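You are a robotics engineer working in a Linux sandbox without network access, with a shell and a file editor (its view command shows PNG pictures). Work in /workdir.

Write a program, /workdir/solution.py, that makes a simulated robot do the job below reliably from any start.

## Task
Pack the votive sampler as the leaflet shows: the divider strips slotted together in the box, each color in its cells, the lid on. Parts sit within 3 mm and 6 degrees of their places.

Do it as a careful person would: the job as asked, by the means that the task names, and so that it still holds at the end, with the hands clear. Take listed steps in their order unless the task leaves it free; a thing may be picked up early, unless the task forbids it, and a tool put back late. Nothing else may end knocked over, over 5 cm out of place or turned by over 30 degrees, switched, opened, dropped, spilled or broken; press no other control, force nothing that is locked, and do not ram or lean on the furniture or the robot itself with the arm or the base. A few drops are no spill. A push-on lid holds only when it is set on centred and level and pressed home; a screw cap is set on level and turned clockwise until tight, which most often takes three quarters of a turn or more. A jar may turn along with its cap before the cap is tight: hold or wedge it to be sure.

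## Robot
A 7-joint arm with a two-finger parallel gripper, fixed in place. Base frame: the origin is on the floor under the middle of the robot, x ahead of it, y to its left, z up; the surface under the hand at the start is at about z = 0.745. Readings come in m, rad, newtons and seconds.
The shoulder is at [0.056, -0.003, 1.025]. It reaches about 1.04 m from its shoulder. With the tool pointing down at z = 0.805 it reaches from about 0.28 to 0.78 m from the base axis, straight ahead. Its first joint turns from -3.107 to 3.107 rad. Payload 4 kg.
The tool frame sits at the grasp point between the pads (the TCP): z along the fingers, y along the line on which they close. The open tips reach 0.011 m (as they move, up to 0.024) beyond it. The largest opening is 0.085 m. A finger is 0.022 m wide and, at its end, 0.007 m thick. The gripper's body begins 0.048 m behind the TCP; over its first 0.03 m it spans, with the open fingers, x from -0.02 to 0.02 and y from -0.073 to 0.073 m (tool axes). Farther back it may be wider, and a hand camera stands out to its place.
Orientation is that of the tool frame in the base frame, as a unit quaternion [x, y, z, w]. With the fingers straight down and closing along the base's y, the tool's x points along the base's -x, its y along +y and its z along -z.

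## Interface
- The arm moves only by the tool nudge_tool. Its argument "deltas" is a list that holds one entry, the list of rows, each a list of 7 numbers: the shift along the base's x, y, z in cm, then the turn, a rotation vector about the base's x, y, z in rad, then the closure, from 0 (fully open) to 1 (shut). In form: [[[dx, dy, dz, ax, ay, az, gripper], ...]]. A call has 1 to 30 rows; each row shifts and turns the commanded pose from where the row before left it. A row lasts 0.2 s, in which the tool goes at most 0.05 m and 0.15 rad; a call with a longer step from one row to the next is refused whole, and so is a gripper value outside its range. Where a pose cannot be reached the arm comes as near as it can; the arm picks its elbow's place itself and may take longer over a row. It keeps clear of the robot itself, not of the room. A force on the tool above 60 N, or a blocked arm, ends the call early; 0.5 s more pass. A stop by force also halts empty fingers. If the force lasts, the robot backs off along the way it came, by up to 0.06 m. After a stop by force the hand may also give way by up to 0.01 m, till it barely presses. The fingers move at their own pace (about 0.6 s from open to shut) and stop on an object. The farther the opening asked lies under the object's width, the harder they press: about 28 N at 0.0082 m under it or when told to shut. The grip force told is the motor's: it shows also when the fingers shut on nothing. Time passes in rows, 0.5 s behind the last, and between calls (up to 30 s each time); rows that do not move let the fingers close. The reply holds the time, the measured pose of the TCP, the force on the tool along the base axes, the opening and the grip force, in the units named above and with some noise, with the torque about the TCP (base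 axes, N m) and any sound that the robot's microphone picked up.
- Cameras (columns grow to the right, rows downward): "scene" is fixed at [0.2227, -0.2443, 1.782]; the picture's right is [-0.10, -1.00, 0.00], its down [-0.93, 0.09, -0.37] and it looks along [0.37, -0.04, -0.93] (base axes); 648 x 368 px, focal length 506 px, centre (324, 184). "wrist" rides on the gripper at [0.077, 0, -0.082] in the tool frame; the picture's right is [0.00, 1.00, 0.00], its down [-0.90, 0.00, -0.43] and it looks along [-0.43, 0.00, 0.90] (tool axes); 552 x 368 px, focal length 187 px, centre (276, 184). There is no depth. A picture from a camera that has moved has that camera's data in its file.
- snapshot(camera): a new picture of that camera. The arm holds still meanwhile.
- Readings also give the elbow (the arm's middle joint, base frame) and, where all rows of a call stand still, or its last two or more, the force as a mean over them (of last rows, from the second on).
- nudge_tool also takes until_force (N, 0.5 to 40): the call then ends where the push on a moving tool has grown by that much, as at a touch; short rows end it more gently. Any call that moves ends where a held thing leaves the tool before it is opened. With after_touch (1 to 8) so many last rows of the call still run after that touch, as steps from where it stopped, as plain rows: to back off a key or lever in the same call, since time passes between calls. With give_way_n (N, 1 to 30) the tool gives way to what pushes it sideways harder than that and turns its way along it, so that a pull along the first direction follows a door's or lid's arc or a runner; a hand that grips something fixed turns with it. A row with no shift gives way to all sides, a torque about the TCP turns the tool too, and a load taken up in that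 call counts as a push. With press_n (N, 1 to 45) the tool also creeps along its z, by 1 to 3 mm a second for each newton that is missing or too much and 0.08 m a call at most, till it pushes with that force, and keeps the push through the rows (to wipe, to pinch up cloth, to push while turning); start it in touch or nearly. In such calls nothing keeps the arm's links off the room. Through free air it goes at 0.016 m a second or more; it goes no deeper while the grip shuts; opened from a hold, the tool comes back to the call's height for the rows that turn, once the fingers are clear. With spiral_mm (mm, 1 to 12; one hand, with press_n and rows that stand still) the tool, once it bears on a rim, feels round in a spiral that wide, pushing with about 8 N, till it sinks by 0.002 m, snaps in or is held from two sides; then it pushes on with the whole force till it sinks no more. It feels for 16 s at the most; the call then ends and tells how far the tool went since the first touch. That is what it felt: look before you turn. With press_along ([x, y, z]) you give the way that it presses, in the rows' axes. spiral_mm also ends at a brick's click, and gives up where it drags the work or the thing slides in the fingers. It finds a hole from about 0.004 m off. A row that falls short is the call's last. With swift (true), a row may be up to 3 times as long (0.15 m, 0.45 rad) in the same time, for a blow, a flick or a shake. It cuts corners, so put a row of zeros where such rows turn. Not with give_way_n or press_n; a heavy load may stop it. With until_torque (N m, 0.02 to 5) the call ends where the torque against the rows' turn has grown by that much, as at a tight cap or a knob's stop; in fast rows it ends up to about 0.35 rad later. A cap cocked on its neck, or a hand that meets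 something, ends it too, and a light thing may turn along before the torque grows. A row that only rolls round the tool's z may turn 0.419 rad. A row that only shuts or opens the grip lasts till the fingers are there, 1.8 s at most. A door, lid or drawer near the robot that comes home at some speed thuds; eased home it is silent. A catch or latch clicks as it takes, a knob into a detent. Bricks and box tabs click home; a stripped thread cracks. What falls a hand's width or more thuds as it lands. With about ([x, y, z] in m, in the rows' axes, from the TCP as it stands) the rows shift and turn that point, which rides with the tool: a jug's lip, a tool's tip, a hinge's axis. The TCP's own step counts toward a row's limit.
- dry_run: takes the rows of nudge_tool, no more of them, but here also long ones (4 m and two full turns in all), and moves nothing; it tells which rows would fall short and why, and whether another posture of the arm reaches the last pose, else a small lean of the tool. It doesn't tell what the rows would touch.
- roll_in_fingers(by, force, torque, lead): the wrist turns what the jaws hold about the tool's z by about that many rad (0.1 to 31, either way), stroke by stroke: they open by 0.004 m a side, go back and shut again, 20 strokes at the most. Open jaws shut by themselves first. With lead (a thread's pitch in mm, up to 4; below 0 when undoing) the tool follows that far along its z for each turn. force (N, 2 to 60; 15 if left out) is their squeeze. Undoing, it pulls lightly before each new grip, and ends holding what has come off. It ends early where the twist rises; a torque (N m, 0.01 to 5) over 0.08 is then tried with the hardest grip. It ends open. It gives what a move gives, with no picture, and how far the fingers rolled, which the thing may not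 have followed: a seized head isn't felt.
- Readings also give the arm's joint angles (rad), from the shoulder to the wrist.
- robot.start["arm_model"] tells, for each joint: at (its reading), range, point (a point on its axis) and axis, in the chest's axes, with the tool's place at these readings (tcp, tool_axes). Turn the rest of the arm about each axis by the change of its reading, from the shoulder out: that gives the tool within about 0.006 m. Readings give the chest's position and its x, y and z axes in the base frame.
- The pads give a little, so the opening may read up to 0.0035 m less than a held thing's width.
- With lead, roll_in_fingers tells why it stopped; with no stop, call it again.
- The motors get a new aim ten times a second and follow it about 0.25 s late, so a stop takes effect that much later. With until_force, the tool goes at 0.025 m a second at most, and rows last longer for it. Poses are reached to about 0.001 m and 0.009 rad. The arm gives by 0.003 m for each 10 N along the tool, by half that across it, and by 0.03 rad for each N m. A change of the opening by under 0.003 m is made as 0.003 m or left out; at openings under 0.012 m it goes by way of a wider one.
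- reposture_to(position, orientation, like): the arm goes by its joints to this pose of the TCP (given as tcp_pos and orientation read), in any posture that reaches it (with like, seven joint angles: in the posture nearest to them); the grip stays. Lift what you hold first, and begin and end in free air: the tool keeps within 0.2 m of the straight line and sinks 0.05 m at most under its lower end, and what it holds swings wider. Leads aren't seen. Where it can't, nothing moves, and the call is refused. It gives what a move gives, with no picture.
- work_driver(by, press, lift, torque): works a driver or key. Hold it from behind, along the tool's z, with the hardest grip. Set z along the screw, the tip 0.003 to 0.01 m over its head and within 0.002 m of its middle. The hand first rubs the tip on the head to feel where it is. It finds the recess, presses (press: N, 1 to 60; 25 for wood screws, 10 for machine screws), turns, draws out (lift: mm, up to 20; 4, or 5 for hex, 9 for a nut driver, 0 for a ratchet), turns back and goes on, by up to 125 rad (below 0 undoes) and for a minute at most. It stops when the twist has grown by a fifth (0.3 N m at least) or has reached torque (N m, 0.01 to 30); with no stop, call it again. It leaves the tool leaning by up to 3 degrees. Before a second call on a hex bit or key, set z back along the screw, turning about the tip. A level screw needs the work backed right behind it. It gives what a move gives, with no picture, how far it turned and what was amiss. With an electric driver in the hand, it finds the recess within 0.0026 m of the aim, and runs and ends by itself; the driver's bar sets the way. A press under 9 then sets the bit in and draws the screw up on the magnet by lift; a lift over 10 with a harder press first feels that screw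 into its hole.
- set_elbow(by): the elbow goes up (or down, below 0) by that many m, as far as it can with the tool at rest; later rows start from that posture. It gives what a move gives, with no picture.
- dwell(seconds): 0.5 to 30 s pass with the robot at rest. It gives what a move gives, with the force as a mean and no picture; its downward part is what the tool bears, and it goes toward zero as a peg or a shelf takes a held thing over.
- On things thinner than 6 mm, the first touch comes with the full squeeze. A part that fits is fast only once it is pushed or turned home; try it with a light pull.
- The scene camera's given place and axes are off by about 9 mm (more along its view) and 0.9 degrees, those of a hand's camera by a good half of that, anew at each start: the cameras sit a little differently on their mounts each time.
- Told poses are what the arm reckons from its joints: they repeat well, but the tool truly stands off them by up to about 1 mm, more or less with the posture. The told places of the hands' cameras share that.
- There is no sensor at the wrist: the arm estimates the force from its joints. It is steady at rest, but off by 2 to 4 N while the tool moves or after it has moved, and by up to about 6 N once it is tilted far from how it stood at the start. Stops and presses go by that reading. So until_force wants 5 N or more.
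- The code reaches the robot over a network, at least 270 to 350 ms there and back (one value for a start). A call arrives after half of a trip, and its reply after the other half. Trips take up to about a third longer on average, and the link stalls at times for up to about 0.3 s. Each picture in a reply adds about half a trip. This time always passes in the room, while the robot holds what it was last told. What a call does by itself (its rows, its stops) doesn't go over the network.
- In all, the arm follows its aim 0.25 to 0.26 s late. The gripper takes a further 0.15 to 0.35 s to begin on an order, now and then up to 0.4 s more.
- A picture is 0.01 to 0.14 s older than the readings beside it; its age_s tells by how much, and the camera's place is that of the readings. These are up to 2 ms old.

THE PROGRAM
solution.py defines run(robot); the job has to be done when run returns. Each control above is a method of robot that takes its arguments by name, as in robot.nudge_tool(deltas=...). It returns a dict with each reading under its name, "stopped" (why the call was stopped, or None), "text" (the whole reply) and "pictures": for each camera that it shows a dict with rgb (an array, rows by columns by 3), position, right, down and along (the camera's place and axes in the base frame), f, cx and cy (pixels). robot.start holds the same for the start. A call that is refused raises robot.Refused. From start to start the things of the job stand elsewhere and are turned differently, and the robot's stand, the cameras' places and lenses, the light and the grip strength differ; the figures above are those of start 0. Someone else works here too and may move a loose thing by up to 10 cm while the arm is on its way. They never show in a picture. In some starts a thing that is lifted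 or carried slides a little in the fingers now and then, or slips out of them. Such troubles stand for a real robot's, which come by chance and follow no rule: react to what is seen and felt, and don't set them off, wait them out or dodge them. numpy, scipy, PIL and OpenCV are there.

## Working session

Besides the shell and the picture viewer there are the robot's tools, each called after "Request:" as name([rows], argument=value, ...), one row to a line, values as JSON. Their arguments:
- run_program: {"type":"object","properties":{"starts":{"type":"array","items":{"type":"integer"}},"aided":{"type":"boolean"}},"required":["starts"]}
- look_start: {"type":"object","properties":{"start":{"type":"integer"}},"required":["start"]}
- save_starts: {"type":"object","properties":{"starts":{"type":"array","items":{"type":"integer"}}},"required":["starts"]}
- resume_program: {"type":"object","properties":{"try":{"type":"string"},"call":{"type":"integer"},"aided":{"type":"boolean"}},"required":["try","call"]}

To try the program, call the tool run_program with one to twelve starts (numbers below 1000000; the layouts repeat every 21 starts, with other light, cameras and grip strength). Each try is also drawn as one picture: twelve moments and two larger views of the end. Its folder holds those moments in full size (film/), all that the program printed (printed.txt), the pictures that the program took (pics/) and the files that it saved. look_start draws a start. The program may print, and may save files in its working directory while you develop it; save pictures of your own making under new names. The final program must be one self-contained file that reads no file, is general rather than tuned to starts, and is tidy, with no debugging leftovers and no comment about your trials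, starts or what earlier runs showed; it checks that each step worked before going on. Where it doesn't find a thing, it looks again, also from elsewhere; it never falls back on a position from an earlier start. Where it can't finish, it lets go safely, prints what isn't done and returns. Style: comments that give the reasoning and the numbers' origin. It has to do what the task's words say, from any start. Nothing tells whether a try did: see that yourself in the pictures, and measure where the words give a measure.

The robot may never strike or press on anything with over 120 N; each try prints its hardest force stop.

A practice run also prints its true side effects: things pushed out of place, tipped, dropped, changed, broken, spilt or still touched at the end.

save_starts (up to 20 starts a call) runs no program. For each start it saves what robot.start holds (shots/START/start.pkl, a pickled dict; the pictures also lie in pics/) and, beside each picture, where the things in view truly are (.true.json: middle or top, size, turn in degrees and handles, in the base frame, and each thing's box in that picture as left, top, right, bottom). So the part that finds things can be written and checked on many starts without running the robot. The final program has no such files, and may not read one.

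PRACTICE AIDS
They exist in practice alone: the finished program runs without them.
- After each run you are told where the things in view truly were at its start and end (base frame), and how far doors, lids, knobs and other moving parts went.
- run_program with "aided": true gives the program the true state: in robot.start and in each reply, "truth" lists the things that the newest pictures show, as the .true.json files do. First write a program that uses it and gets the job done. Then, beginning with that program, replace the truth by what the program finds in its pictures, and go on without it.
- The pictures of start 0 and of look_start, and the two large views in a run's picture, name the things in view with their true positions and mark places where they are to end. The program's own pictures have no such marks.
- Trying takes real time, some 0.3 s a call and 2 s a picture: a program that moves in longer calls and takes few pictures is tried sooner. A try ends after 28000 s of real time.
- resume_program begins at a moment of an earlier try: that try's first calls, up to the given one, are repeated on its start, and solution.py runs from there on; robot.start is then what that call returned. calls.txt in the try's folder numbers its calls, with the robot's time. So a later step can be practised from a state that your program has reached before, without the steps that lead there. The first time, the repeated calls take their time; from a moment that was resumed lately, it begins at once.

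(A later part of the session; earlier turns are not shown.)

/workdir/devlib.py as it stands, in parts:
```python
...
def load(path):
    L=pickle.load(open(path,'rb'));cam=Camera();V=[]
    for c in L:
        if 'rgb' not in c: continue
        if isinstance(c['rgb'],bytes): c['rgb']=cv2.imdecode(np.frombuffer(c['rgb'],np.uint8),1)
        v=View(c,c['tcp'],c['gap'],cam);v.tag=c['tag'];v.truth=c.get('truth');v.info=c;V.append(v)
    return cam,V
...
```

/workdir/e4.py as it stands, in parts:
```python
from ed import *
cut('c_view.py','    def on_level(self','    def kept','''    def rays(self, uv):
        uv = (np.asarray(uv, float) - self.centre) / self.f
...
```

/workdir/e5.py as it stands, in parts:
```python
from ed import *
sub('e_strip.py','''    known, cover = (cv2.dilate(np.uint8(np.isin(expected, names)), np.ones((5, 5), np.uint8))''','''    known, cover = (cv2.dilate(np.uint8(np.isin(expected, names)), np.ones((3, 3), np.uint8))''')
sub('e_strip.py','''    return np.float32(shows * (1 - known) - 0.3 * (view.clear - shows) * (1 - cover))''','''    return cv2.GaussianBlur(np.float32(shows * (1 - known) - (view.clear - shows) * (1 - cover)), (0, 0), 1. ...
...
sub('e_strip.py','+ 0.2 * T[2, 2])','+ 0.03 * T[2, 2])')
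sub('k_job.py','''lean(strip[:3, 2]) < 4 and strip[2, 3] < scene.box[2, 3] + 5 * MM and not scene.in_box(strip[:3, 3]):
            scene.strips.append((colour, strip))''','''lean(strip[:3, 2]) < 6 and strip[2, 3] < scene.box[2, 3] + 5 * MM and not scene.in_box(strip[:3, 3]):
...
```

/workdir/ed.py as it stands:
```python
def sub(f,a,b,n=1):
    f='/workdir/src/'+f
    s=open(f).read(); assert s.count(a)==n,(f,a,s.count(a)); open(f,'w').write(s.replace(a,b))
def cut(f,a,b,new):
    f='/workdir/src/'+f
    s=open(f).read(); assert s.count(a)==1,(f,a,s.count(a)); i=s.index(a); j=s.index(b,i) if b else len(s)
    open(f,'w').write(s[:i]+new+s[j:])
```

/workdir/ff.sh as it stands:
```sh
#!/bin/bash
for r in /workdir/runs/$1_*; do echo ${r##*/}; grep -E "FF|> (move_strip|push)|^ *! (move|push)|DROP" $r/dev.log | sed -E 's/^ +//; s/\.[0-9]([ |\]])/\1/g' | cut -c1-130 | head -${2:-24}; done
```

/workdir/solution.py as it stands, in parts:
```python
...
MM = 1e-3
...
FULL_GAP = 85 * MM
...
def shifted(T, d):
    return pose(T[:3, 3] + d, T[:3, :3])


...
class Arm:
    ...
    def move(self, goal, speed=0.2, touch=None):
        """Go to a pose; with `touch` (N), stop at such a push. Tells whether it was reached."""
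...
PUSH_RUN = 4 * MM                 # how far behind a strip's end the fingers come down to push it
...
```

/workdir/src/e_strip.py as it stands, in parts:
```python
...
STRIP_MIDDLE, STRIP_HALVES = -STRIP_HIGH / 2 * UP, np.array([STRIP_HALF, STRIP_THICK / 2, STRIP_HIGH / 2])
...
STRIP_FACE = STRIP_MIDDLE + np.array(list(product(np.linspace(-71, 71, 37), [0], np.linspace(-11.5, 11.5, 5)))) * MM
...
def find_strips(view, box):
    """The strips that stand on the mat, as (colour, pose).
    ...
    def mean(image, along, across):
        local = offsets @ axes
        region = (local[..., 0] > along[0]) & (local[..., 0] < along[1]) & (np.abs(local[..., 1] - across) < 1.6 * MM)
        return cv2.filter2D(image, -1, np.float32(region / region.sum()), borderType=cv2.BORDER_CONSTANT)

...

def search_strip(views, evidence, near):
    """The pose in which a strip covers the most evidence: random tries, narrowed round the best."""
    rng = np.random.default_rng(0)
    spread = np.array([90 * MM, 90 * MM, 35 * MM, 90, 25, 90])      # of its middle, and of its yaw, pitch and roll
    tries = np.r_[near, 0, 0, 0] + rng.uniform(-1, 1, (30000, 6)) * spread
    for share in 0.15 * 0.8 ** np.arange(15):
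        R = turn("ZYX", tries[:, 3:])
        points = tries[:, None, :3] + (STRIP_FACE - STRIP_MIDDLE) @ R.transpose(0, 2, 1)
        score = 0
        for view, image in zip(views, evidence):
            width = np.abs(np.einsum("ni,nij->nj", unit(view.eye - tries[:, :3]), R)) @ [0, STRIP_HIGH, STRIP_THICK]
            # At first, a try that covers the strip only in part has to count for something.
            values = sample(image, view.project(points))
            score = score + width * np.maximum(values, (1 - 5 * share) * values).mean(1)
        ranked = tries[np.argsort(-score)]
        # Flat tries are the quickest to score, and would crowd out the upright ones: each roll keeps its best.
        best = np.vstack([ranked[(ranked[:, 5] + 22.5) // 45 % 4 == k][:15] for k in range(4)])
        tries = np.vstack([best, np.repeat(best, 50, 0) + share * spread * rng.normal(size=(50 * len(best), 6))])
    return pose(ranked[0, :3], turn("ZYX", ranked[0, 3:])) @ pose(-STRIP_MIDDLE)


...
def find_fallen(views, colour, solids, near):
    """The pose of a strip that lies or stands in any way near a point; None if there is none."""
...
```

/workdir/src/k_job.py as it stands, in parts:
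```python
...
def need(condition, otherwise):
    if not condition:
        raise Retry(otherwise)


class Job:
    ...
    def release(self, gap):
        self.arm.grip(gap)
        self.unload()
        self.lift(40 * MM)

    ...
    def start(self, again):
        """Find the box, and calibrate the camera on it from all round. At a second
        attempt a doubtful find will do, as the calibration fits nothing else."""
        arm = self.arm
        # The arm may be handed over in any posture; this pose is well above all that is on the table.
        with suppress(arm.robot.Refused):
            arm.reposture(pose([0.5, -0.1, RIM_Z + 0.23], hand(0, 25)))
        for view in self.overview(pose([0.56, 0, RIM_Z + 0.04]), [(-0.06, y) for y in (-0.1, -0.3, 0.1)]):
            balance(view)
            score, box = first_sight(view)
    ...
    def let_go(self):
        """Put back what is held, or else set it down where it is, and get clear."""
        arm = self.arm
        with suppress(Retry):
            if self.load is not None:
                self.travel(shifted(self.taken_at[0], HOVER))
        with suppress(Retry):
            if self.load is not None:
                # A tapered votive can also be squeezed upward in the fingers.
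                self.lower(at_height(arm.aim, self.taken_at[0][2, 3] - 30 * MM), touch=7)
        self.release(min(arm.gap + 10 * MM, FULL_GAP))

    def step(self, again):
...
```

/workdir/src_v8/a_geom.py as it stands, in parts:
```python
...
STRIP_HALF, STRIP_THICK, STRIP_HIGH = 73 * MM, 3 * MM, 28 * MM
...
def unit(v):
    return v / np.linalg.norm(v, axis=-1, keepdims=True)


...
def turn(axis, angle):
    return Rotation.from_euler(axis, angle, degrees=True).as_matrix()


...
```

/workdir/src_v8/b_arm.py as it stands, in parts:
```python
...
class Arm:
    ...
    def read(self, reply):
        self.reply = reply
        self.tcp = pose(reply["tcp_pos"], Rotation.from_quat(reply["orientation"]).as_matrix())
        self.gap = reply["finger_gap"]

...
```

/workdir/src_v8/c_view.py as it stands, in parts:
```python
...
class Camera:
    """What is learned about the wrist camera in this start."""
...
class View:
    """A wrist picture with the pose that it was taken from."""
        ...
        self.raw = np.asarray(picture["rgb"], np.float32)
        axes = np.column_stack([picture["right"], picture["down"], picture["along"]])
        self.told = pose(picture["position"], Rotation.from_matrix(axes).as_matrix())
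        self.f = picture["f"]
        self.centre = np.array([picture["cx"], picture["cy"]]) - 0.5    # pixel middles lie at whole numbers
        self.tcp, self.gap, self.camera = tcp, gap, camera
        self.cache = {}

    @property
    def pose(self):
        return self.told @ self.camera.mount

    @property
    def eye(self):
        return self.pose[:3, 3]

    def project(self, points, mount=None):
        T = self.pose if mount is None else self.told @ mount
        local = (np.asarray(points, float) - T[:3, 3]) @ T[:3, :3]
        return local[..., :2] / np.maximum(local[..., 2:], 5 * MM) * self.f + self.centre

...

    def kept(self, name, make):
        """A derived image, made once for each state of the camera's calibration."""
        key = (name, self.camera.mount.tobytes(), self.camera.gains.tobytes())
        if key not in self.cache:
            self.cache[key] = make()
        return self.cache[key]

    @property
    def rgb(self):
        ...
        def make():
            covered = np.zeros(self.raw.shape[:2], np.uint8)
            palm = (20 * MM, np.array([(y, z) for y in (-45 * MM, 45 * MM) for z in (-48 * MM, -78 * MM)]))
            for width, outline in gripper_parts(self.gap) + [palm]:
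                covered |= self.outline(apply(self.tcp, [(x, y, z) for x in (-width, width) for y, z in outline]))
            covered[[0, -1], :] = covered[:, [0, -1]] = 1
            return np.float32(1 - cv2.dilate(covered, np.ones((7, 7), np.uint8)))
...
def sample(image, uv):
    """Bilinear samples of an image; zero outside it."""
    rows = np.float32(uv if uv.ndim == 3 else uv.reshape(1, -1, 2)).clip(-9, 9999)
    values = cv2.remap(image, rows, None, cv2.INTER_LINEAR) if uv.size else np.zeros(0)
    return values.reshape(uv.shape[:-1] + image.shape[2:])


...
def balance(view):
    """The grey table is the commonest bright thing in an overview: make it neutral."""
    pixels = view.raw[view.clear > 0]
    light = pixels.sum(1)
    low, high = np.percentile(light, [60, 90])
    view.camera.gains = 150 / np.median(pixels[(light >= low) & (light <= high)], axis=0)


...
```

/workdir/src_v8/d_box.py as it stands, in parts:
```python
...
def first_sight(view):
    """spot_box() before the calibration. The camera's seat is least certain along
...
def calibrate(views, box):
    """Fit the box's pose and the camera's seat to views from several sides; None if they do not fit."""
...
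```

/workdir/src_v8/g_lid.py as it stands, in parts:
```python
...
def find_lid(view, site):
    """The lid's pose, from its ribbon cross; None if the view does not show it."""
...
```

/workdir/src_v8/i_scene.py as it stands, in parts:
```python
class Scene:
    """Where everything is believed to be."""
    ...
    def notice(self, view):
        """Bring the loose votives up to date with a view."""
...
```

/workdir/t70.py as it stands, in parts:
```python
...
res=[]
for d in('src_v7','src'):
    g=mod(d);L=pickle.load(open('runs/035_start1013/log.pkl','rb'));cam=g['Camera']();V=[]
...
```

Request:
run_program(starts=[1002,1007,1012,1017], aided=true)

```text
start 1002: the program ran to its end; ended at 1293 s after 669 calls; force stops 0; side effects: none; picture: runs/042_start1002/film.png
truly, at the start (base frame, m): brown divider strip middle [0.665, -0.228, 0.768], turned 0.0 degrees; white divider strip middle [0.665, -0.261, 0.768], turned 0.0 degrees; brown divider strip middle [0.665, -0.294, 0.768], turned 0.0 degrees; white divider strip middle [0.665, -0.327, 0.768], turned 0.0 degrees; pink votive middle [0.656, 0.238, 0.779], turned -137.0 degrees; pink votive middle [0.637, 0.082, 0.779], turned 4.0 degrees; pink votive middle [0.572, 0.273, 0.779], turned -98.0 degrees; green votive middle [0.559, 0.089, 0.779], turned 48.0 degrees; green votive middle [0.78, -0.14, 0.779], turned 115.0 degrees; green votive middle [0.773, 0.181, 0.779], turned -91.0 degrees; purple votive middle [0.368, 0.143, 0.77], turned -33.0 degrees; purple votive middle [0.665, 0.025, 0.779], turned -90.0 degrees; purple votive middle [0.74, 0.1, 0.779], turned -90.0 degrees; window lid middle [0.624, -0.527, 0.794], turned -111.0 degrees; sampler box middle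 [0.63, -0.11, 0.771], turned -90.0 degrees; sampler packing board middle [0.675, -0.11, 0.754], turned -90.0 degrees
truly, at the end (base frame, m): brown divider strip middle [0.605, -0.11, 0.772], turned 90.0 degrees; white divider strip middle [0.631, -0.134, 0.772], turned 180.0 degrees; brown divider strip middle [0.655, -0.11, 0.772], turned 90.0 degrees; white divider strip middle [0.631, -0.085, 0.772], turned 0.0 degrees; pink votive middle [0.656, 0.238, 0.779], turned -137.0 degrees; pink votive middle [0.637, 0.082, 0.779], turned 4.0 degrees; pink votive middle [0.572, 0.273, 0.779], turned -97.0 degrees; green votive middle [0.559, 0.089, 0.779], turned 49.0 degrees; green votive middle [0.78, -0.14, 0.779], turned 115.0 degrees; green votive middle [0.773, 0.181, 0.779], turned -91.0 degrees; purple votive middle [0.368, 0.143, 0.77], turned -33.0 degrees; purple votive middle [0.665, 0.025, 0.779], turned -90.0 degrees; purple votive middle [0.74, 0.1, 0.779], turned -90.0 degrees; window lid middle [0.624, -0.527, 0.794], turned -111.0 degrees; sampler box middle [0.63, -0.11, 0.771], turned -90.0 degrees; sampler packing board middle [0.675, -0.11, 0.754], turned -90.0 degrees
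drop 0.003 at 51
place_strip 53 it slipped out of the fingers
recover_strip 89 the fallen strip is stuck
recover_strip 147 the fallen strip is stuck
drop 0.003 at 303
place_strip 305 it slipped out of the fingers
drop 0.003 at 423
place_strip 425 it slipped out of the fingers
drop 0.003 at 581
place_strip 583 it slipped out of the fingers
The sampler is packed.

start 1007: the program ran to its end; ended at 740 s after 397 calls; force stops 0; side effects: none; picture: runs/042_start1007/film.png
truly, at the start (base frame, m): brown divider strip middle [0.615, -0.328, 0.768], turned 0.0 degrees; white divider strip middle [0.615, -0.361, 0.768], turned 0.0 degrees; brown divider strip middle [0.615, -0.394, 0.768], turned 0.0 degrees; white divider strip middle [0.615, -0.427, 0.768], turned 0.0 degrees; pink votive middle [0.511, -0.062, 0.779], turned 1.0 degrees; pink votive middle [0.607, -0.06, 0.779], turned -131.0 degrees; pink votive middle [0.555, 0.081, 0.779], turned 91.0 degrees; green votive middle [0.629, 0.099, 0.779], turned -133.0 degrees; green votive middle [0.702, -0.055, 0.779], turned 80.0 degrees; green votive middle [0.816, 0.127, 0.765], turned -94.0 degrees; purple votive middle [0.374, 0.063, 0.77], turned 141.0 degrees; purple votive middle [0.741, -0.199, 0.779], turned 158.0 degrees; purple votive middle [0.711, 0.005, 0.779], turned 92.0 degrees; window lid middle [0.579, -0.605, 0.794], turned 36.0 degrees; sampler box middle [0.58, -0.21, 0.771], turned -90.0 degrees; sampler packing board middle [0.625, -0.21, 0.754], turned -90.0 degrees
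truly, at the end (base frame, m): brown divider strip middle [0.604, -0.211, 0.772], turned 90.0 degrees; white divider strip middle [0.579, -0.186, 0.772], turned 0.0 degrees; brown divider strip middle [0.554, -0.211, 0.772], turned 90.0 degrees; white divider strip middle [0.579, -0.235, 0.772], turned 0.0 degrees; pink votive middle [0.511, -0.062, 0.779], turned 1.0 degrees; pink votive middle [0.555, 0.081, 0.779], turned 91.0 degrees; green votive middle [0.629, 0.099, 0.779], turned -133.0 degrees; purple votive middle [0.374, 0.063, 0.77], turned 141.0 degrees; purple votive middle [0.741, -0.199, 0.779], turned 158.0 degrees; window lid middle [0.579, -0.605, 0.794], turned 36.0 degrees; sampler box middle [0.579, -0.21, 0.771], turned -90.0 degrees; sampler packing board middle [0.625, -0.21, 0.754], turned -90.0 degrees; votive sampler leaflet middle [0.88, -0.21, 0.878], turned -90.0 degrees
drop 0.003 at 43
place_strip 46 it slipped out of the fingers
drop 0.003 at 74
place_strip 76 it slipped out of the fingers
drop 0.003 at 232
place_strip 234 it slipped out of the fingers
recover_strip 284 the grip did not close on it
drop 0.003 at 378
place_strip 380 it slipped out of the fingers
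The sampler is packed.

start 1012: the program ran to its end; ended at 908 s after 461 calls; force stops 0; side effects: none; picture: runs/042_start1012/film.png
truly, at the start (base frame, m): brown divider strip middle [0.615, -0.278, 0.768], turned 0.0 degrees; white divider strip middle [0.615, -0.311, 0.768], turned 0.0 degrees; brown divider strip middle [0.615, -0.344, 0.768], turned 0.0 degrees; white divider strip middle [0.615, -0.377, 0.768], turned 0.0 degrees; pink votive middle [0.385, -0.008, 0.77], turned 171.0 degrees; pink votive middle [0.615, 0.05, 0.779], turned -90.0 degrees; pink votive middle [0.543, 0.067, 0.779], turned -176.0 degrees; green votive middle [0.533, 0.172, 0.779], turned -110.0 degrees; green votive middle [0.696, 0.016, 0.779], turned 36.0 degrees; green votive middle [0.716, 0.127, 0.779], turned -27.0 degrees; purple votive middle [0.537, -0.013, 0.779], turned 129.0 degrees; purple votive middle [0.615, -0.025, 0.779], turned -90.0 degrees; purple votive middle [0.728, -0.141, 0.779], turned 89.0 degrees; window lid middle [0.55, -0.545, 0.793], turned -107.0 degrees
truly, at the end (base frame, m): brown divider strip middle [0.555, -0.158, 0.772], turned 90.0 degrees; white divider strip middle [0.58, -0.183, 0.772], turned 0.0 degrees; brown divider strip middle [0.605, -0.158, 0.772], turned 90.0 degrees; white divider strip middle [0.58, -0.133, 0.772], turned 0.0 degrees; pink votive middle [0.385, -0.008, 0.77], turned 171.0 degrees; pink votive middle [0.615, 0.05, 0.779], turned -90.0 degrees; pink votive middle [0.543, 0.067, 0.779], turned -176.0 degrees; green votive middle [0.533, 0.172, 0.779], turned -110.0 degrees; green votive middle [0.696, 0.016, 0.779], turned 36.0 degrees; green votive middle [0.716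, 0.127, 0.779], turned -27.0 degrees; purple votive middle [0.615, -0.025, 0.779], turned -90.0 degrees; purple votive middle [0.728, -0.141, 0.779], turned 89.0 degrees; window lid middle [0.549, -0.546, 0.793], turned -106.0 degrees; sampler box middle [0.58, -0.158, 0.771], turned -90.0 degrees; sampler packing board middle [0.625, -0.16, 0.754], turned -90.0 degrees; votive sampler leaflet middle [0.88, -0.16, 0.878], turned -90.0 degrees
drop 0.003 at 48
place_strip 50 it slipped out of the fingers
drop 0.003 at 150
place_strip 152 it slipped out of the fingers
drop 0.003 at 229
place_strip 231 it slipped out of the fingers
drop 0.003 at 365
place_strip 367 it slipped out of the fingers
The sampler is packed.

start 1017: the program ran to its end; ended at 1039 s after 525 calls; force stops 0; side effects: none; picture: runs/042_start1017/film.png
truly, at the start (base frame, m): brown divider strip middle [0.615, -0.228, 0.768], turned 0.0 degrees; white divider strip middle [0.615, -0.261, 0.768], turned 0.0 degrees; brown divider strip middle [0.615, -0.294, 0.768], turned 0.0 degrees; white divider strip middle [0.615, -0.327, 0.768], turned 0.0 degrees; pink votive middle [0.5, 0.076, 0.779], turned 23.0 degrees; pink votive middle [0.736, -0.031, 0.779], turned -39.0 degrees; pink votive middle [0.629, 0.268, 0.779], turned -45.0 degrees; green votive middle [0.434, 0.186, 0.765], turned -87.0 degrees; green votive middle [0.702, -0.164, 0.779], turned -102.0 degrees; green votive middle [0.81, 0.18, 0.765], turned 90.0 degrees; purple votive middle [0.411, -0.104, 0.77], turned -145.0 degrees; purple votive middle [0.713, 0.109, 0.779], turned 80.0 degrees; purple votive middle [0.623, 0.104, 0.779], turned 3.0 degrees; window lid middle [0.582, -0.503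, 0.794], turned -5.0 degrees
truly, at the end (base frame, m): brown divider strip middle [0.554, -0.11, 0.772], turned -90.0 degrees; white divider strip middle [0.579, -0.135, 0.772], turned -180.0 degrees; brown divider strip middle [0.605, -0.11, 0.772], turned 90.0 degrees; white divider strip middle [0.58, -0.084, 0.772], turned 0.0 degrees; pink votive middle [0.5, 0.076, 0.779], turned 23.0 degrees; pink votive middle [0.736, -0.031, 0.779], turned -39.0 degrees; pink votive middle [0.629, 0.268, 0.779], turned -45.0 degrees; green votive middle [0.434, 0.186, 0.765], turned -87.0 degrees; green votive middle [0.702, -0.164, 0.779], turned -102.0 degrees; green votive middle [0.81, 0.18, 0.765], turned 90.0 degrees; purple votive middle [0.411, -0.104, 0.77], turned -145.0 degrees; purple votive middle [0.713, 0.109, 0.779], turned 80.0 degrees; purple votive middle [0.623, 0.104, 0.779], turned 3.0 degrees; window lid middle [0.582, -0.503, 0.794], turned -5.0 degrees; sampler box middle [0.58, -0.11, 0.771], turned -90.0 degrees; sampler packing board middle [0.625, -0.11, 0.754], turned -90.0 degrees
drop 0.003 at 40
place_strip 42 it slipped out of the fingers
drop 0.003 at 165
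place_strip 167 it slipped out of the fingers
recover_strip 213 it slipped out of the fingers
drop 0.003 at 357
place_strip 359 it slipped out of the fingers
place_strip 459 it slipped out of the fingers
The sampler is packed.
```

```bash
cd /workdir && ./ff.sh 042 26 | sed -E 's/graspH//; s/> //' | cut -c1-100
```

```text
042_start1002
DROP
FF v19 brown at [45, -102, -25] yaw 5 lean 70 | off [-1, 0, 0] yaw 5 tilt 72
push_strip  T[676.5 -225.0 767.1|5.3 1.7 69.9]
! push_strip Retry('the fallen strip is stuck')
FF v33 brown at [25, -98, -27] yaw 1 lean 68 | off [-1, 0, 1] yaw 1 tilt 70
push_strip  T[654.6 -220.9 766.2|0.6 -0.4 67.6]
! push_strip Retry('the fallen strip is stuck')
FF v47 brown at [5, -96, -31] yaw 0 lean 88 | off [-1, 1, 2] yaw 0 tilt 90
push_strip  T[634.3 -220.3 757.0|0.3 0.3 88.4]
FF v51 brown at [-22, -96, -31] yaw 0 lean 91 | off [-1, 1, 2] yaw 0 tilt 90
move_strip  [537.0 -206.7 778.5|0.3 -0.1 0.0] gap 38 toH[628.4 -394.1 838.2|-130.5 0.0 -0.0] 0.02804
move_strip  [598.0 -405.0 829.5|49.5 0.0 -70.0] gap 37 toH[659.0 130.4 789.2|-45.0 0.0 0.0] 0.003
FF v57 brown at [0, 271, -21] yaw -45 lean 3 | off [0, 1, -2] yaw -45 tilt 0
DROP
FF v69 brown at [17, 167, 18] yaw 4 lean 94 | off [0, 0, 0] yaw 4 tilt 91
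move_strip  [702.5 60.1 826.5|3.9 0.5 0.0] gap 38 toH[546.4 -489.9 838.1|-130.6 0.0 0.0] 0.02814
move_strip  [598.0 -405.1 829.5|49.4 0.0 -70.0] gap 37 toH[660.0 130.0 789.2|-45.0 0.0 0.0] 0.003
FF v75 brown at [1, 272, -21] yaw -45 lean 3 | off [-1, 0, -2] yaw -45 tilt 0
DROP
FF v87 white at [36, -98, -19] yaw 0 lean 0 | off [0, 0, 0] yaw 0 tilt 0
move_strip  [665.8 -207.8 790.1|0.1 0.0 -0.0] gap 14 toH[629.5 160.0 789.2|-0.0 0.0 0.0] 0.003
FF v91 white at [1, 253, -31] yaw -0 lean 91 | off [-1, 0, 2] yaw 0 tilt 90
move_strip  [602.0 143.3 778.4|-0.0 -0.1 0.0] gap 33 toH[601.1 -426.4 838.3|-130.6 0.0 0.0] 0.02804
move_strip  [598.0 -405.3 829.6|49.4 0.0 -70.0] gap 37 toH[659.2 130.3 789.2|-45.0 0.0 0.0] 0.003
FF v97 white at [1, 271, -20] yaw -45 lean 1 | off [0, 0, 0] yaw -45 tilt 0
DROP
042_start1007
DROP
DROP
FF v21 brown at [33, -174, -24] yaw -0 lean 62 | off [-1, -2, 2] yaw 0 tilt 60
push_strip  T[613.2 -397.4 770.2|-0.1 0.3 62.5]
FF v25 brown at [8, -172, -26] yaw -1 lean 62 | off [0, 0, 0] yaw -1 tilt 63
move_strip  [517.6 -381.5 777.0|-0.7 0.1 0.0] gap 38 toH[544.9 -543.2 839.8|-143.8 0.0 10.0] 0.02619
move_strip  [447.5 -599.7 829.1|-143.8 0.0 70.0] gap 37 toH[621.4 -0.7 789.2|-0.0 0.0 0.0] 0.003
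FF v31 brown at [-1, 210, -19] yaw -0 lean 0 | off [-1, -1, 0] yaw 0 tilt 0
DROP
FF v43 white at [36, -141, -25] yaw 0 lean 61 | off [-1, -1, 0] yaw 0 tilt 60
move_strip  [615.5 -351.2 777.1|0.0 -0.1 0.0] gap 38 toH[488.5 -584.5 839.7|-143.8 0.0 10.0] 0.02595
! move_strip Retry('the grip did not close on it')
FF v59 white at [35, -142, -19] yaw 0 lean 0 | off [-1, 0, 1] yaw 0 tilt 0
DROP
042_start1012
DROP
FF v16 brown at [25, 0, -6] yaw 90 lean 4 | off [0, 1, -1] yaw -90 tilt 4
move_strip  [604.6 -160.5 803.1|-90.1 -3.6 0.3] gap 14 toH[609.8 170.7 789.2|-90.0 0.0 0.0] 0.003
FF v20 brown at [30, 329, -20] yaw 90 lean 1 | off [0, 0, -1] yaw -90 tilt 0
DROP
FF v32 brown at [31, 330, -20] yaw 90 lean 1 | off [0, 1, -1] yaw -90 tilt 0
DROP
FF v44 white at [38, -91, -29] yaw 0 lean 78 | off [0, 0, 1] yaw 0 tilt 81
push_strip  T[617.6 -236.0 761.4|0.0 0.0 -78.3]
FF v48 white at [59, -91, -29] yaw 0 lean 79 | off [0, 1, 0] yaw 0 tilt 80
move_strip  [709.1 -249.0 777.3|0.1 0.0 -0.0] gap 38 toH[554.7 -420.4 841.0|43.5 -0.0 -0.0] 0.02804
move_strip  [533.5 -418.4 832.3|43.5 -0.0 -70.0] gap 37 toH[649.6 211.0 789.2|45.0 0.0 0.0] 0.003
FF v54 white at [27, 328, -20] yaw 45 lean 0 | off [0, 1, 0] yaw 45 tilt 0
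DROP
FF v66 white at [35, 33, 14] yaw 8 lean 1 | off [0, 1, 0] yaw 8 tilt 1
move_strip  [613.6 -125.3 823.4|7.7 1.1 -0.0] gap 14 toH[609.6 172.1 789.2|45.0 0.0 0.0] 0.003
FF v70 white at [31, 331, -20] yaw 45 lean 0 | off [0, 0, 0] yaw 45 tilt 0
042_start1017
DROP
FF v15 brown at [0, 12, -29] yaw 41 lean 91 | off [-1, 1, 0] yaw 41 tilt 90
move_strip  [577.7 -96.8 780.4|41.0 -0.1 0.0] gap 38 toH[519.3 -449.0 838.1|-134.3 0.0 0.0] 0.02803
move_strip  [468.7 -477.8 829.4|-134.3 0.0 70.0] gap 37 toH[548.0 246.9 789.5|90.0 0.0 0.0] 0.003
FF v21 brown at [-31, 300, -20] yaw 90 lean 0 | off [-1, 1, 0] yaw -90 tilt 0
DROP
FF v33 brown at [4, 72, 1] yaw -90 lean 90 | off [-1, 1, 0] yaw -90 tilt 90
move_strip  [581.5 -20.8 820.3|-89.9 -24.2 -0.0] gap 38 toH[499.9 -468.8 838.3|45.7 0.0 -0.0] 0.0280
! move_strip Retry('it slipped out of the fingers')
FF v49 brown at [2, 79, 0] yaw -90 lean 90 | off [-2, 1, 0] yaw -90 tilt 90
move_strip  [580.4 -45.5 819.6|-89.8 26.0 -0.0] gap 38 toH[539.0 -428.7 838.1|45.7 0.0 -0.0] 0.028
move_strip  [468.8 -477.6 829.4|-134.3 -0.0 70.0] gap 37 toH[548.6 247.0 789.5|90.0 0.0 0.0] 0.003
FF v55 brown at [-30, 301, -20] yaw -90 lean 0 | off [-1, 1, 0] yaw -90 tilt 0
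DROP
FF v67 white at [-29, -18, 13] yaw 0 lean 1 | off [0, 1, 0] yaw 0 tilt 1
move_strip  [548.7 -126.6 823.2|0.1 -1.1 0.2] gap 14 toH[547.4 191.1 789.5|90.0 0.0 0.0] 0.003
FF v71 white at [-32, 300, -20] yaw -90 lean 0 | off [-2, 1, 0] yaw -90 tilt 0
FF v83 white at [-28, 300, -20] yaw -89 lean 0 | off [-2, 0, 0] yaw -89 tilt 0
```

```bash
cd /workdir && python - <<'E'
from ed import sub
sub('k_job.py','''        self.release(min(arm.gap + 10 * MM, FULL_GAP))
''','''        # Fingers that are shut on nothing stay shut, as they may be down in a narrow place.
        self.release(min(arm.gap + 10 * MM, FULL_GAP) if arm.gap > MM else 0)
''')
E
./build.sh final; awk 'length>120 {print FILENAME": "FNR": "length}' src/*.py; cp solution.py final_v9.py
```

```text
1922 solution.py
src/k_job.py: 342: 122
```

Request:
run_program(starts=[218,219,220,221,222,223,224,225,226,227], aided=false)

```text
start 218: the simulator could not run this start; take another

start 219: the program did not end by itself; ended at 61 s after 28 calls; force stops 0; side effects: none; picture: runs/043_start219/film.png
truly, at the start (base frame, m): brown divider strip middle [0.615, -0.228, 0.768], turned 0.0 degrees; white divider strip middle [0.615, -0.261, 0.768], turned 0.0 degrees; brown divider strip middle [0.615, -0.294, 0.768], turned 0.0 degrees; white divider strip middle [0.615, -0.327, 0.768], turned 0.0 degrees; pink votive middle [0.5, 0.076, 0.779], turned 23.0 degrees; pink votive middle [0.736, -0.031, 0.779], turned -39.0 degrees; pink votive middle [0.629, 0.268, 0.779], turned -45.0 degrees; green votive middle [0.434, 0.186, 0.765], turned -87.0 degrees; green votive middle [0.702, -0.164, 0.779], turned -102.0 degrees; green votive middle [0.81, 0.18, 0.765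], turned 90.0 degrees; purple votive middle [0.411, -0.104, 0.77], turned -145.0 degrees; purple votive middle [0.713, 0.109, 0.779], turned 80.0 degrees; purple votive middle [0.623, 0.104, 0.779], turned 3.0 degrees; window lid middle [0.582, -0.503, 0.794], turned -5.0 degrees; sampler box middle [0.58, -0.11, 0.771], turned -90.0 degrees; sampler packing board middle [0.625, -0.11, 0.754], turned -90.0 degrees
truly, at the end (base frame, m): brown divider strip middle [0.615, -0.228, 0.768], turned 0.0 degrees; white divider strip middle [0.615, -0.261, 0.768], turned 0.0 degrees; brown divider strip middle [0.615, -0.294, 0.768], turned 0.0 degrees; white divider strip middle [0.615, -0.327, 0.768], turned 0.0 degrees; pink votive middle [0.5, 0.076, 0.779], turned 23.0 degrees; pink votive middle [0.736, -0.031, 0.779], turned -39.0 degrees; green votive middle [0.434, 0.186, 0.765], turned -87.0 degrees; green votive middle [0.702, -0.164, 0.779], turned -102.0 degrees; green votive middle [0.81, 0.18, 0.765], turned 90.0 degrees; purple votive middle [0.411, -0.104, 0.77], turned -145.0 degrees; purple votive middle [0.713, 0.109, 0.779], turned 80.0 degrees; purple votive middle [0.623, 0.104, 0.779], turned 3.0 degrees; window lid middle [0.582, -0.503, 0.794], turned -5.0 degrees; sampler box middle [0.58, -0.11, 0.771], turned -90.0 degrees; sampler packing board middle [0.625, -0.11, 0.754], turned -90.0 degrees; votive sampler leaflet middle [0.882, -0.094, 0.878], turned -90.0 degrees

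start 220: the simulator could not run this start; take another

start 221: the simulator could not run this start; take another

start 222: the program ran to its end; ended at 833 s after 418 calls; force stops 0; side effects: none; picture: runs/043_start222/film.png
truly, at the start (base frame, m): brown divider strip middle [0.615, -0.378, 0.768], turned 0.0 degrees; white divider strip middle [0.615, -0.411, 0.768], turned 0.0 degrees; brown divider strip middle [0.615, -0.444, 0.768], turned 0.0 degrees; white divider strip middle [0.615, -0.477, 0.768], turned 0.0 degrees; pink votive middle [0.544, 0.041, 0.779], turned 97.0 degrees; pink votive middle [0.661, -0.048, 0.779], turned -15.0 degrees; pink votive middle [0.462, 0.094, 0.773], turned -133.0 degrees; green votive middle [0.628, 0.089, 0.779], turned 139.0 degrees; green votive middle [0.725, -0.309, 0.779], turned -46.0 degrees; green votive middle [0.757, 0.049, 0.779], turned 17.0 degrees; purple votive middle [0.38, 0.006, 0.77], turned 46.0 degrees; purple votive middle [0.615, -0.125, 0.779], turned -90.0 degrees; purple votive middle [0.733, -0.109, 0.779], turned -143.0 degrees; window lid middle [0.597, -0.625, 0.794], turned 51.0 degrees; sampler box middle [0.58, -0.26, 0.771], turned -90.0 degrees; sampler packing board middle [0.625, -0.26, 0.754], turned -90.0 degrees
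truly, at the end (base frame, m): brown divider strip middle [0.605, -0.262, 0.772], turned 90.0 degrees; white divider strip middle [0.58, -0.237, 0.772], turned 0.0 degrees; brown divider strip middle [0.555, -0.262, 0.772], turned 90.0 degrees; white divider strip middle [0.58, -0.286, 0.772], turned 0.0 degrees; pink votive middle [0.581, -0.262, 0.783], turned 47.0 degrees; pink votive middle [0.63, -0.21, 0.783], turned -49.0 degrees; pink votive middle [0.53, -0.311, 0.783], turned -180.0 degrees; green votive middle [0.531, -0.212, 0.783], turned 93.0 degrees; green votive middle [0.631, -0.262, 0.783], turned -66.0 degrees; green votive middle [0.58, -0.312, 0.783], turned -34.0 degrees; purple votive middle [0.531, -0.262, 0.783], turned 0.0 degrees; purple votive middle [0.581, -0.212, 0.783], turned -119.0 degrees; purple votive middle [0.631, -0.311, 0.783], turned 180.0 degrees; window lid middle [0.581, -0.261, 0.798], turned 90.0 degrees; sampler box middle [0.58, -0.262, 0.771], turned -90.0 degrees; sampler packing board middle [0.625, -0.26, 0.754], turned -90.0 degrees
The sampler is packed.

start 223: the simulator could not run this start; take another

start 224: the simulator could not run this start; take another

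start 225: the simulator could not run this start; take another

start 226: the program ran to its end; ended at 1015 s after 539 calls; force stops 0; side effects: none; picture: runs/043_start226/film.png
truly, at the start (base frame, m): brown divider strip middle [0.665, -0.278, 0.768], turned 0.0 degrees; white divider strip middle [0.665, -0.311, 0.768], turned 0.0 degrees; brown divider strip middle [0.665, -0.344, 0.768], turned 0.0 degrees; white divider strip middle [0.665, -0.377, 0.768], turned 0.0 degrees; pink votive middle [0.552, -0.298, 0.779], turned -83.0 degrees; pink votive middle [0.754, -0.015, 0.779], turned 61.0 degrees; pink votive middle [0.638, 0.217, 0.779], turned 109.0 degrees; green votive middle [0.429, -0.104, 0.77], turned -163.0 degrees; green votive middle [0.746, -0.1, 0.779], turned 177.0 degrees; green votive middle [0.863, 0.179, 0.765], turned -99.0 degrees; purple votive middle [0.561, 0.037, 0.779], turned 124.0 degrees; purple votive middle [0.665, -0.025, 0.779], turned -90.0 degrees; purple votive middle [0.682, 0.048, 0.779], turned -72.0 degrees; window lid middle [0.675, -0.572, 0.794], turned 109.0 degrees; sampler box middle [0.63, -0.16, 0.771], turned -90.0 degrees; sampler packing board middle [0.675, -0.16, 0.754], turned -90.0 degrees
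truly, at the end (base frame, m): brown divider strip middle [0.658, -0.161, 0.772], turned 90.0 degrees; white divider strip middle [0.633, -0.136, 0.772], turned 0.0 degrees; brown divider strip middle [0.608, -0.161, 0.772], turned 90.0 degrees; white divider strip middle [0.633, -0.186, 0.772], turned 0.0 degrees; pink votive middle [0.632, -0.161, 0.783], turned -92.0 degrees; pink votive middle [0.683, -0.111, 0.783], turned 24.0 degrees; pink votive middle [0.584, -0.211, 0.783], turned -125.0 degrees; green votive middle [0.634, -0.211, 0.783], turned 144.0 degrees; green votive middle [0.684, -0.161, 0.783], turned 142.0 degrees; green votive middle [0.583, -0.112, 0.783], turned 150.0 degrees; purple votive middle [0.583, -0.161, 0.783], turned 74.0 degrees; purple votive middle [0.633, -0.111, 0.783], turned -126.0 degrees; purple votive middle [0.682, -0.211, 0.783], turned -123.0 degrees; window lid middle [0.632, -0.161, 0.798], turned -180.0 degrees; sampler box middle [0.632, -0.161, 0.771], turned -90.0 degrees; sampler packing board middle [0.675, -0.16, 0.754], turned -90.0 degrees
The sampler is packed.

start 227: the simulator could not run this start; take another
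```

```bash
cd /workdir; df -h /workdir /tmp | cat; free -m; uptime; ps aux --sort=-%mem | head -6 | cut -c1-160; du -sh runs; ls runs | grep ^043; ls -la runs/043_start219; cat runs/043_start219/printed.txt; tail -3 runs/043_start219/calls.txt; cmp solution.py final_v9.py && echo same
```

```text
Filesystem      Size  Used Avail Use% Mounted on
/dev/vda        252G  7.6G   74G  10% /
/dev/vda        252G  7.6G   74G  10% /
               total        used        free      shared  buff/cache   available
Mem:            3984         301        3754          13         104        3682
Swap:              0           0           0
 05:02:50 up 21:23,  0 users,  load average: 0.04, 0.93, 4.54
USER       PID %CPU %MEM    VSZ   RSS TTY      STAT START   TIME COMMAND
root         1  0.3  0.3  66724 14548 ?        S<Ll Dec30   4:35 /process_api --firecracker-init --addr 0.0.0.0:2024 --max-ws-buffer-size 32768 --block-local-co
agent    31578  0.0  0.1   7112  4208 ?        R    05:02   0:00 ps aux --sort=-%mem
agent    31570  0.0  0.0   6176  3420 ?        S    05:02   0:00 bash /dev/fd/3
agent    31580  0.0  0.0   7696  3360 ?        S    05:02   0:00 cut -c1-160
6.0G	runs
043_start218
043_start219
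043_start220
043_start221
043_start222
043_start223
043_start224
043_start225
043_start226
043_start227
total 1392
drwxr-xr-x   4 agent agent    4096 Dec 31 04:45 .
drwxr-xr-x 149 agent agent    4096 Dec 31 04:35 ..
-rw-r--r--   1 agent agent     558 Jan  1  1970 calls.txt
drwxr-xr-x   2 agent agent    4096 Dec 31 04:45 film
-rw-r--r--   1 agent agent 1304231 Jan  1  1970 film.png
drwxr-xr-x   2 agent agent    4096 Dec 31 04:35 pics
-rw-r--r--   1 agent agent       0 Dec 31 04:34 printed.txt
-rw-r--r--   1 agent agent   98060 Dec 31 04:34 solution.py
26 56.7 s nudge_tool
27 57.0 s snapshot
28 60.8 s nudge_tool
same
```

```bash
cd /workdir && (dmesg 2>&1 | tail -8 | cut -c1-200); for s in 218 220 221 223 227; do echo "$s: $(ls runs/043_start$s | tr '\n' ' ') pics $(ls runs/043_start$s/pics 2>/dev/null | grep -c png) last $(ls -t --time-style=full-iso -l runs/043_start$s/pics 2>/dev/null| sed -n 2p | awk '{print $7,$9}')"; done; ls -lt --time-style=full-iso runs/043_start219/pics | sed -n 2p;  ls -l --time-style=full-iso runs/043_start222/pics | awk 'NR%14==0{print $7,$9}' | head -12
cat > t72.py <<'E'
import resource,glob,pickle,warnings,time
warnings.filterwarnings('ignore')
def m(t):print(t,resource.getrusage(0).ru_maxrss//1024,'MB',round(time.process_time(),1),'s')
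exec(''.join(open(f).read() for f in sorted(glob.glob('src/*.py'))));m('import')
L=pickle.load(open('runs/042_start1007/log.pkl','rb'));cam=Camera()
def V(i):
    c=dict(L[i]);c['rgb']=cv2.imdecode(np.frombuffer(c['rgb'],np.uint8),1);return View(c,c['tcp'],c['gap'],cam)
m('log');tags=[c['tag'] for c in L[:14]];k=tags.index('start')
v=V(0);balance(v);first_sight(v);m('first')
views=[V(i) for i in range(k-3,k)];_,box=first_sight(views[0]);box=calibrate([V(i) for i in range(k,k+6)]+views,box);m('calibrate')
sc=Scene(views,box);m('scene')
for v in views:
    sc.notice(v);find_lid(v,sc.site);find_strips(v,box)
m('take_in')
ff=[c['ff'] for c in L if 'ff' in c][0];find_fallen([V(i) for i in ff['ids']],ff['colour'],ff['solids'],ff['near']);m('fallen')
E
python t72.py
```

```text
bash: line 519: dmesg: command not found
218: pics printed.txt solution.py  pics 12 last 00:00:00.000000000 000_scene.json
220: pics printed.txt solution.py  pics 12 last 00:00:00.000000000 000_scene.json
221: pics printed.txt solution.py  pics 12 last 00:00:00.000000000 000_scene.json
223: pics printed.txt solution.py  pics 12 last 00:00:00.000000000 000_scene.json
227: pics printed.txt solution.py  pics 12 last 00:00:00.000000000 000_scene.json
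-rw-r--r-- 1 agent agent    198 1970-01-01 00:00:00.000000000 +0000 000_scene.json
00:00:00.000000000 020_wrist.json
00:00:00.000000000 060_wrist.json
00:00:00.000000000 132_wrist.json
00:00:00.000000000 174_wrist.json
00:00:00.000000000 212_wrist.json
00:00:00.000000000 253_wrist.json
00:00:00.000000000 297_wrist.json
00:00:00.000000000 338_wrist.json
00:00:00.000000000 380_wrist.json
00:00:00.000000000 419_wrist.json
00:00:00.000000000 464_wrist.json
import 84 MB 0.6 s
log 102 MB 0.6 s
first 189 MB 3.5 s
calibrate 571 MB 9.4 s
scene 572 MB 9.6 s
take_in 572 MB 14.6 s
fallen 994 MB 19.1 s
```

```bash
cd /workdir && cp -r src src_v9 && python - <<'E'
from ed import sub,cut
cut('c_view.py','    def kept(self, name, make):','    @property\n    def rgb','''    def kept(self, name, make):
        """A derived image, made anew only when the camera's calibration has changed."""
        state = (self.camera.mount.tobytes(), self.camera.gains.tobytes())
        if name not in self.cache or self.cache[name][0] != state:
            self.cache[name] = (state, make())
        return self.cache[name][1]

''')
cut('e_strip.py','def search_strip(views, evidence, near):','        # Flat tries are','''def search_strip(views, evidence, near):
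    """The pose in which a strip covers the most evidence: random tries, narrowed round the best."""
    def score(batch):
        R = turn("ZYX", batch[:, 3:])
        points = batch[:, None, :3] + (STRIP_FACE - STRIP_MIDDLE) @ R.transpose(0, 2, 1)
        total = 0
        for view, image in zip(views, evidence):
            width = np.abs(np.einsum("ni,nij->nj", unit(view.eye - batch[:, :3]), R)) @ [0, STRIP_HIGH, STRIP_THICK]
            # At first, a try that covers the strip only in part has to count for something.
            values = sample(image, view.project(points))
            total = total + width * np.maximum(values, (1 - 5 * share) * values).mean(1)
        return total

    rng = np.random.default_rng(0)
    spread = np.array([90 * MM, 90 * MM, 35 * MM, 90, 25, 90])      # of its middle, and of its yaw, pitch and roll
    tries = np.r_[near, 0, 0, 0] + rng.uniform(-1, 1, (30000, 6)) * spread
    for share in 0.15 * 0.8 ** np.arange(15):
        # In batches, to spare memory.
        ranked = tries[np.argsort(-np.concatenate([score(batch) for batch in np.array_split(tries, 20)]))]
''')
E
awk 'length>120 {print FILENAME": "FNR": "$0}' src/*.py; python t72.py; sed -i "s/('src_v7','src')/('src_v9','src')/" t70.py; python t70.py
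```

```text
src/k_job.py: 342:         need(arm.move(shifted(arm.aim, shift + PUSH_RUN * unit(shift)), speed=0.03, touch=9), "the fallen strip is stuck")
import 85 MB 0.5 s
log 103 MB 0.5 s
first 153 MB 3.3 s
calibrate 238 MB 9.0 s
scene 238 MB 9.2 s
take_in 238 MB 14.3 s
fallen 247 MB 18.2 s
88 88 0.0
```

```bash
cd /workdir && python - <<'E'
from ed import sub
sub('k_job.py','''        need(arm.move(shifted(arm.aim, shift + PUSH_RUN * unit(shift)), speed=0.03, touch=9), "the fallen strip is stuck")
''','''        pushed = arm.move(shifted(arm.aim, shift + PUSH_RUN * unit(shift)), speed=0.03, touch=9)
        need(pushed, "the fallen strip is stuck")
''')
E
./build.sh final; cp solution.py final_v10.py
```

```text
1927 solution.py
```

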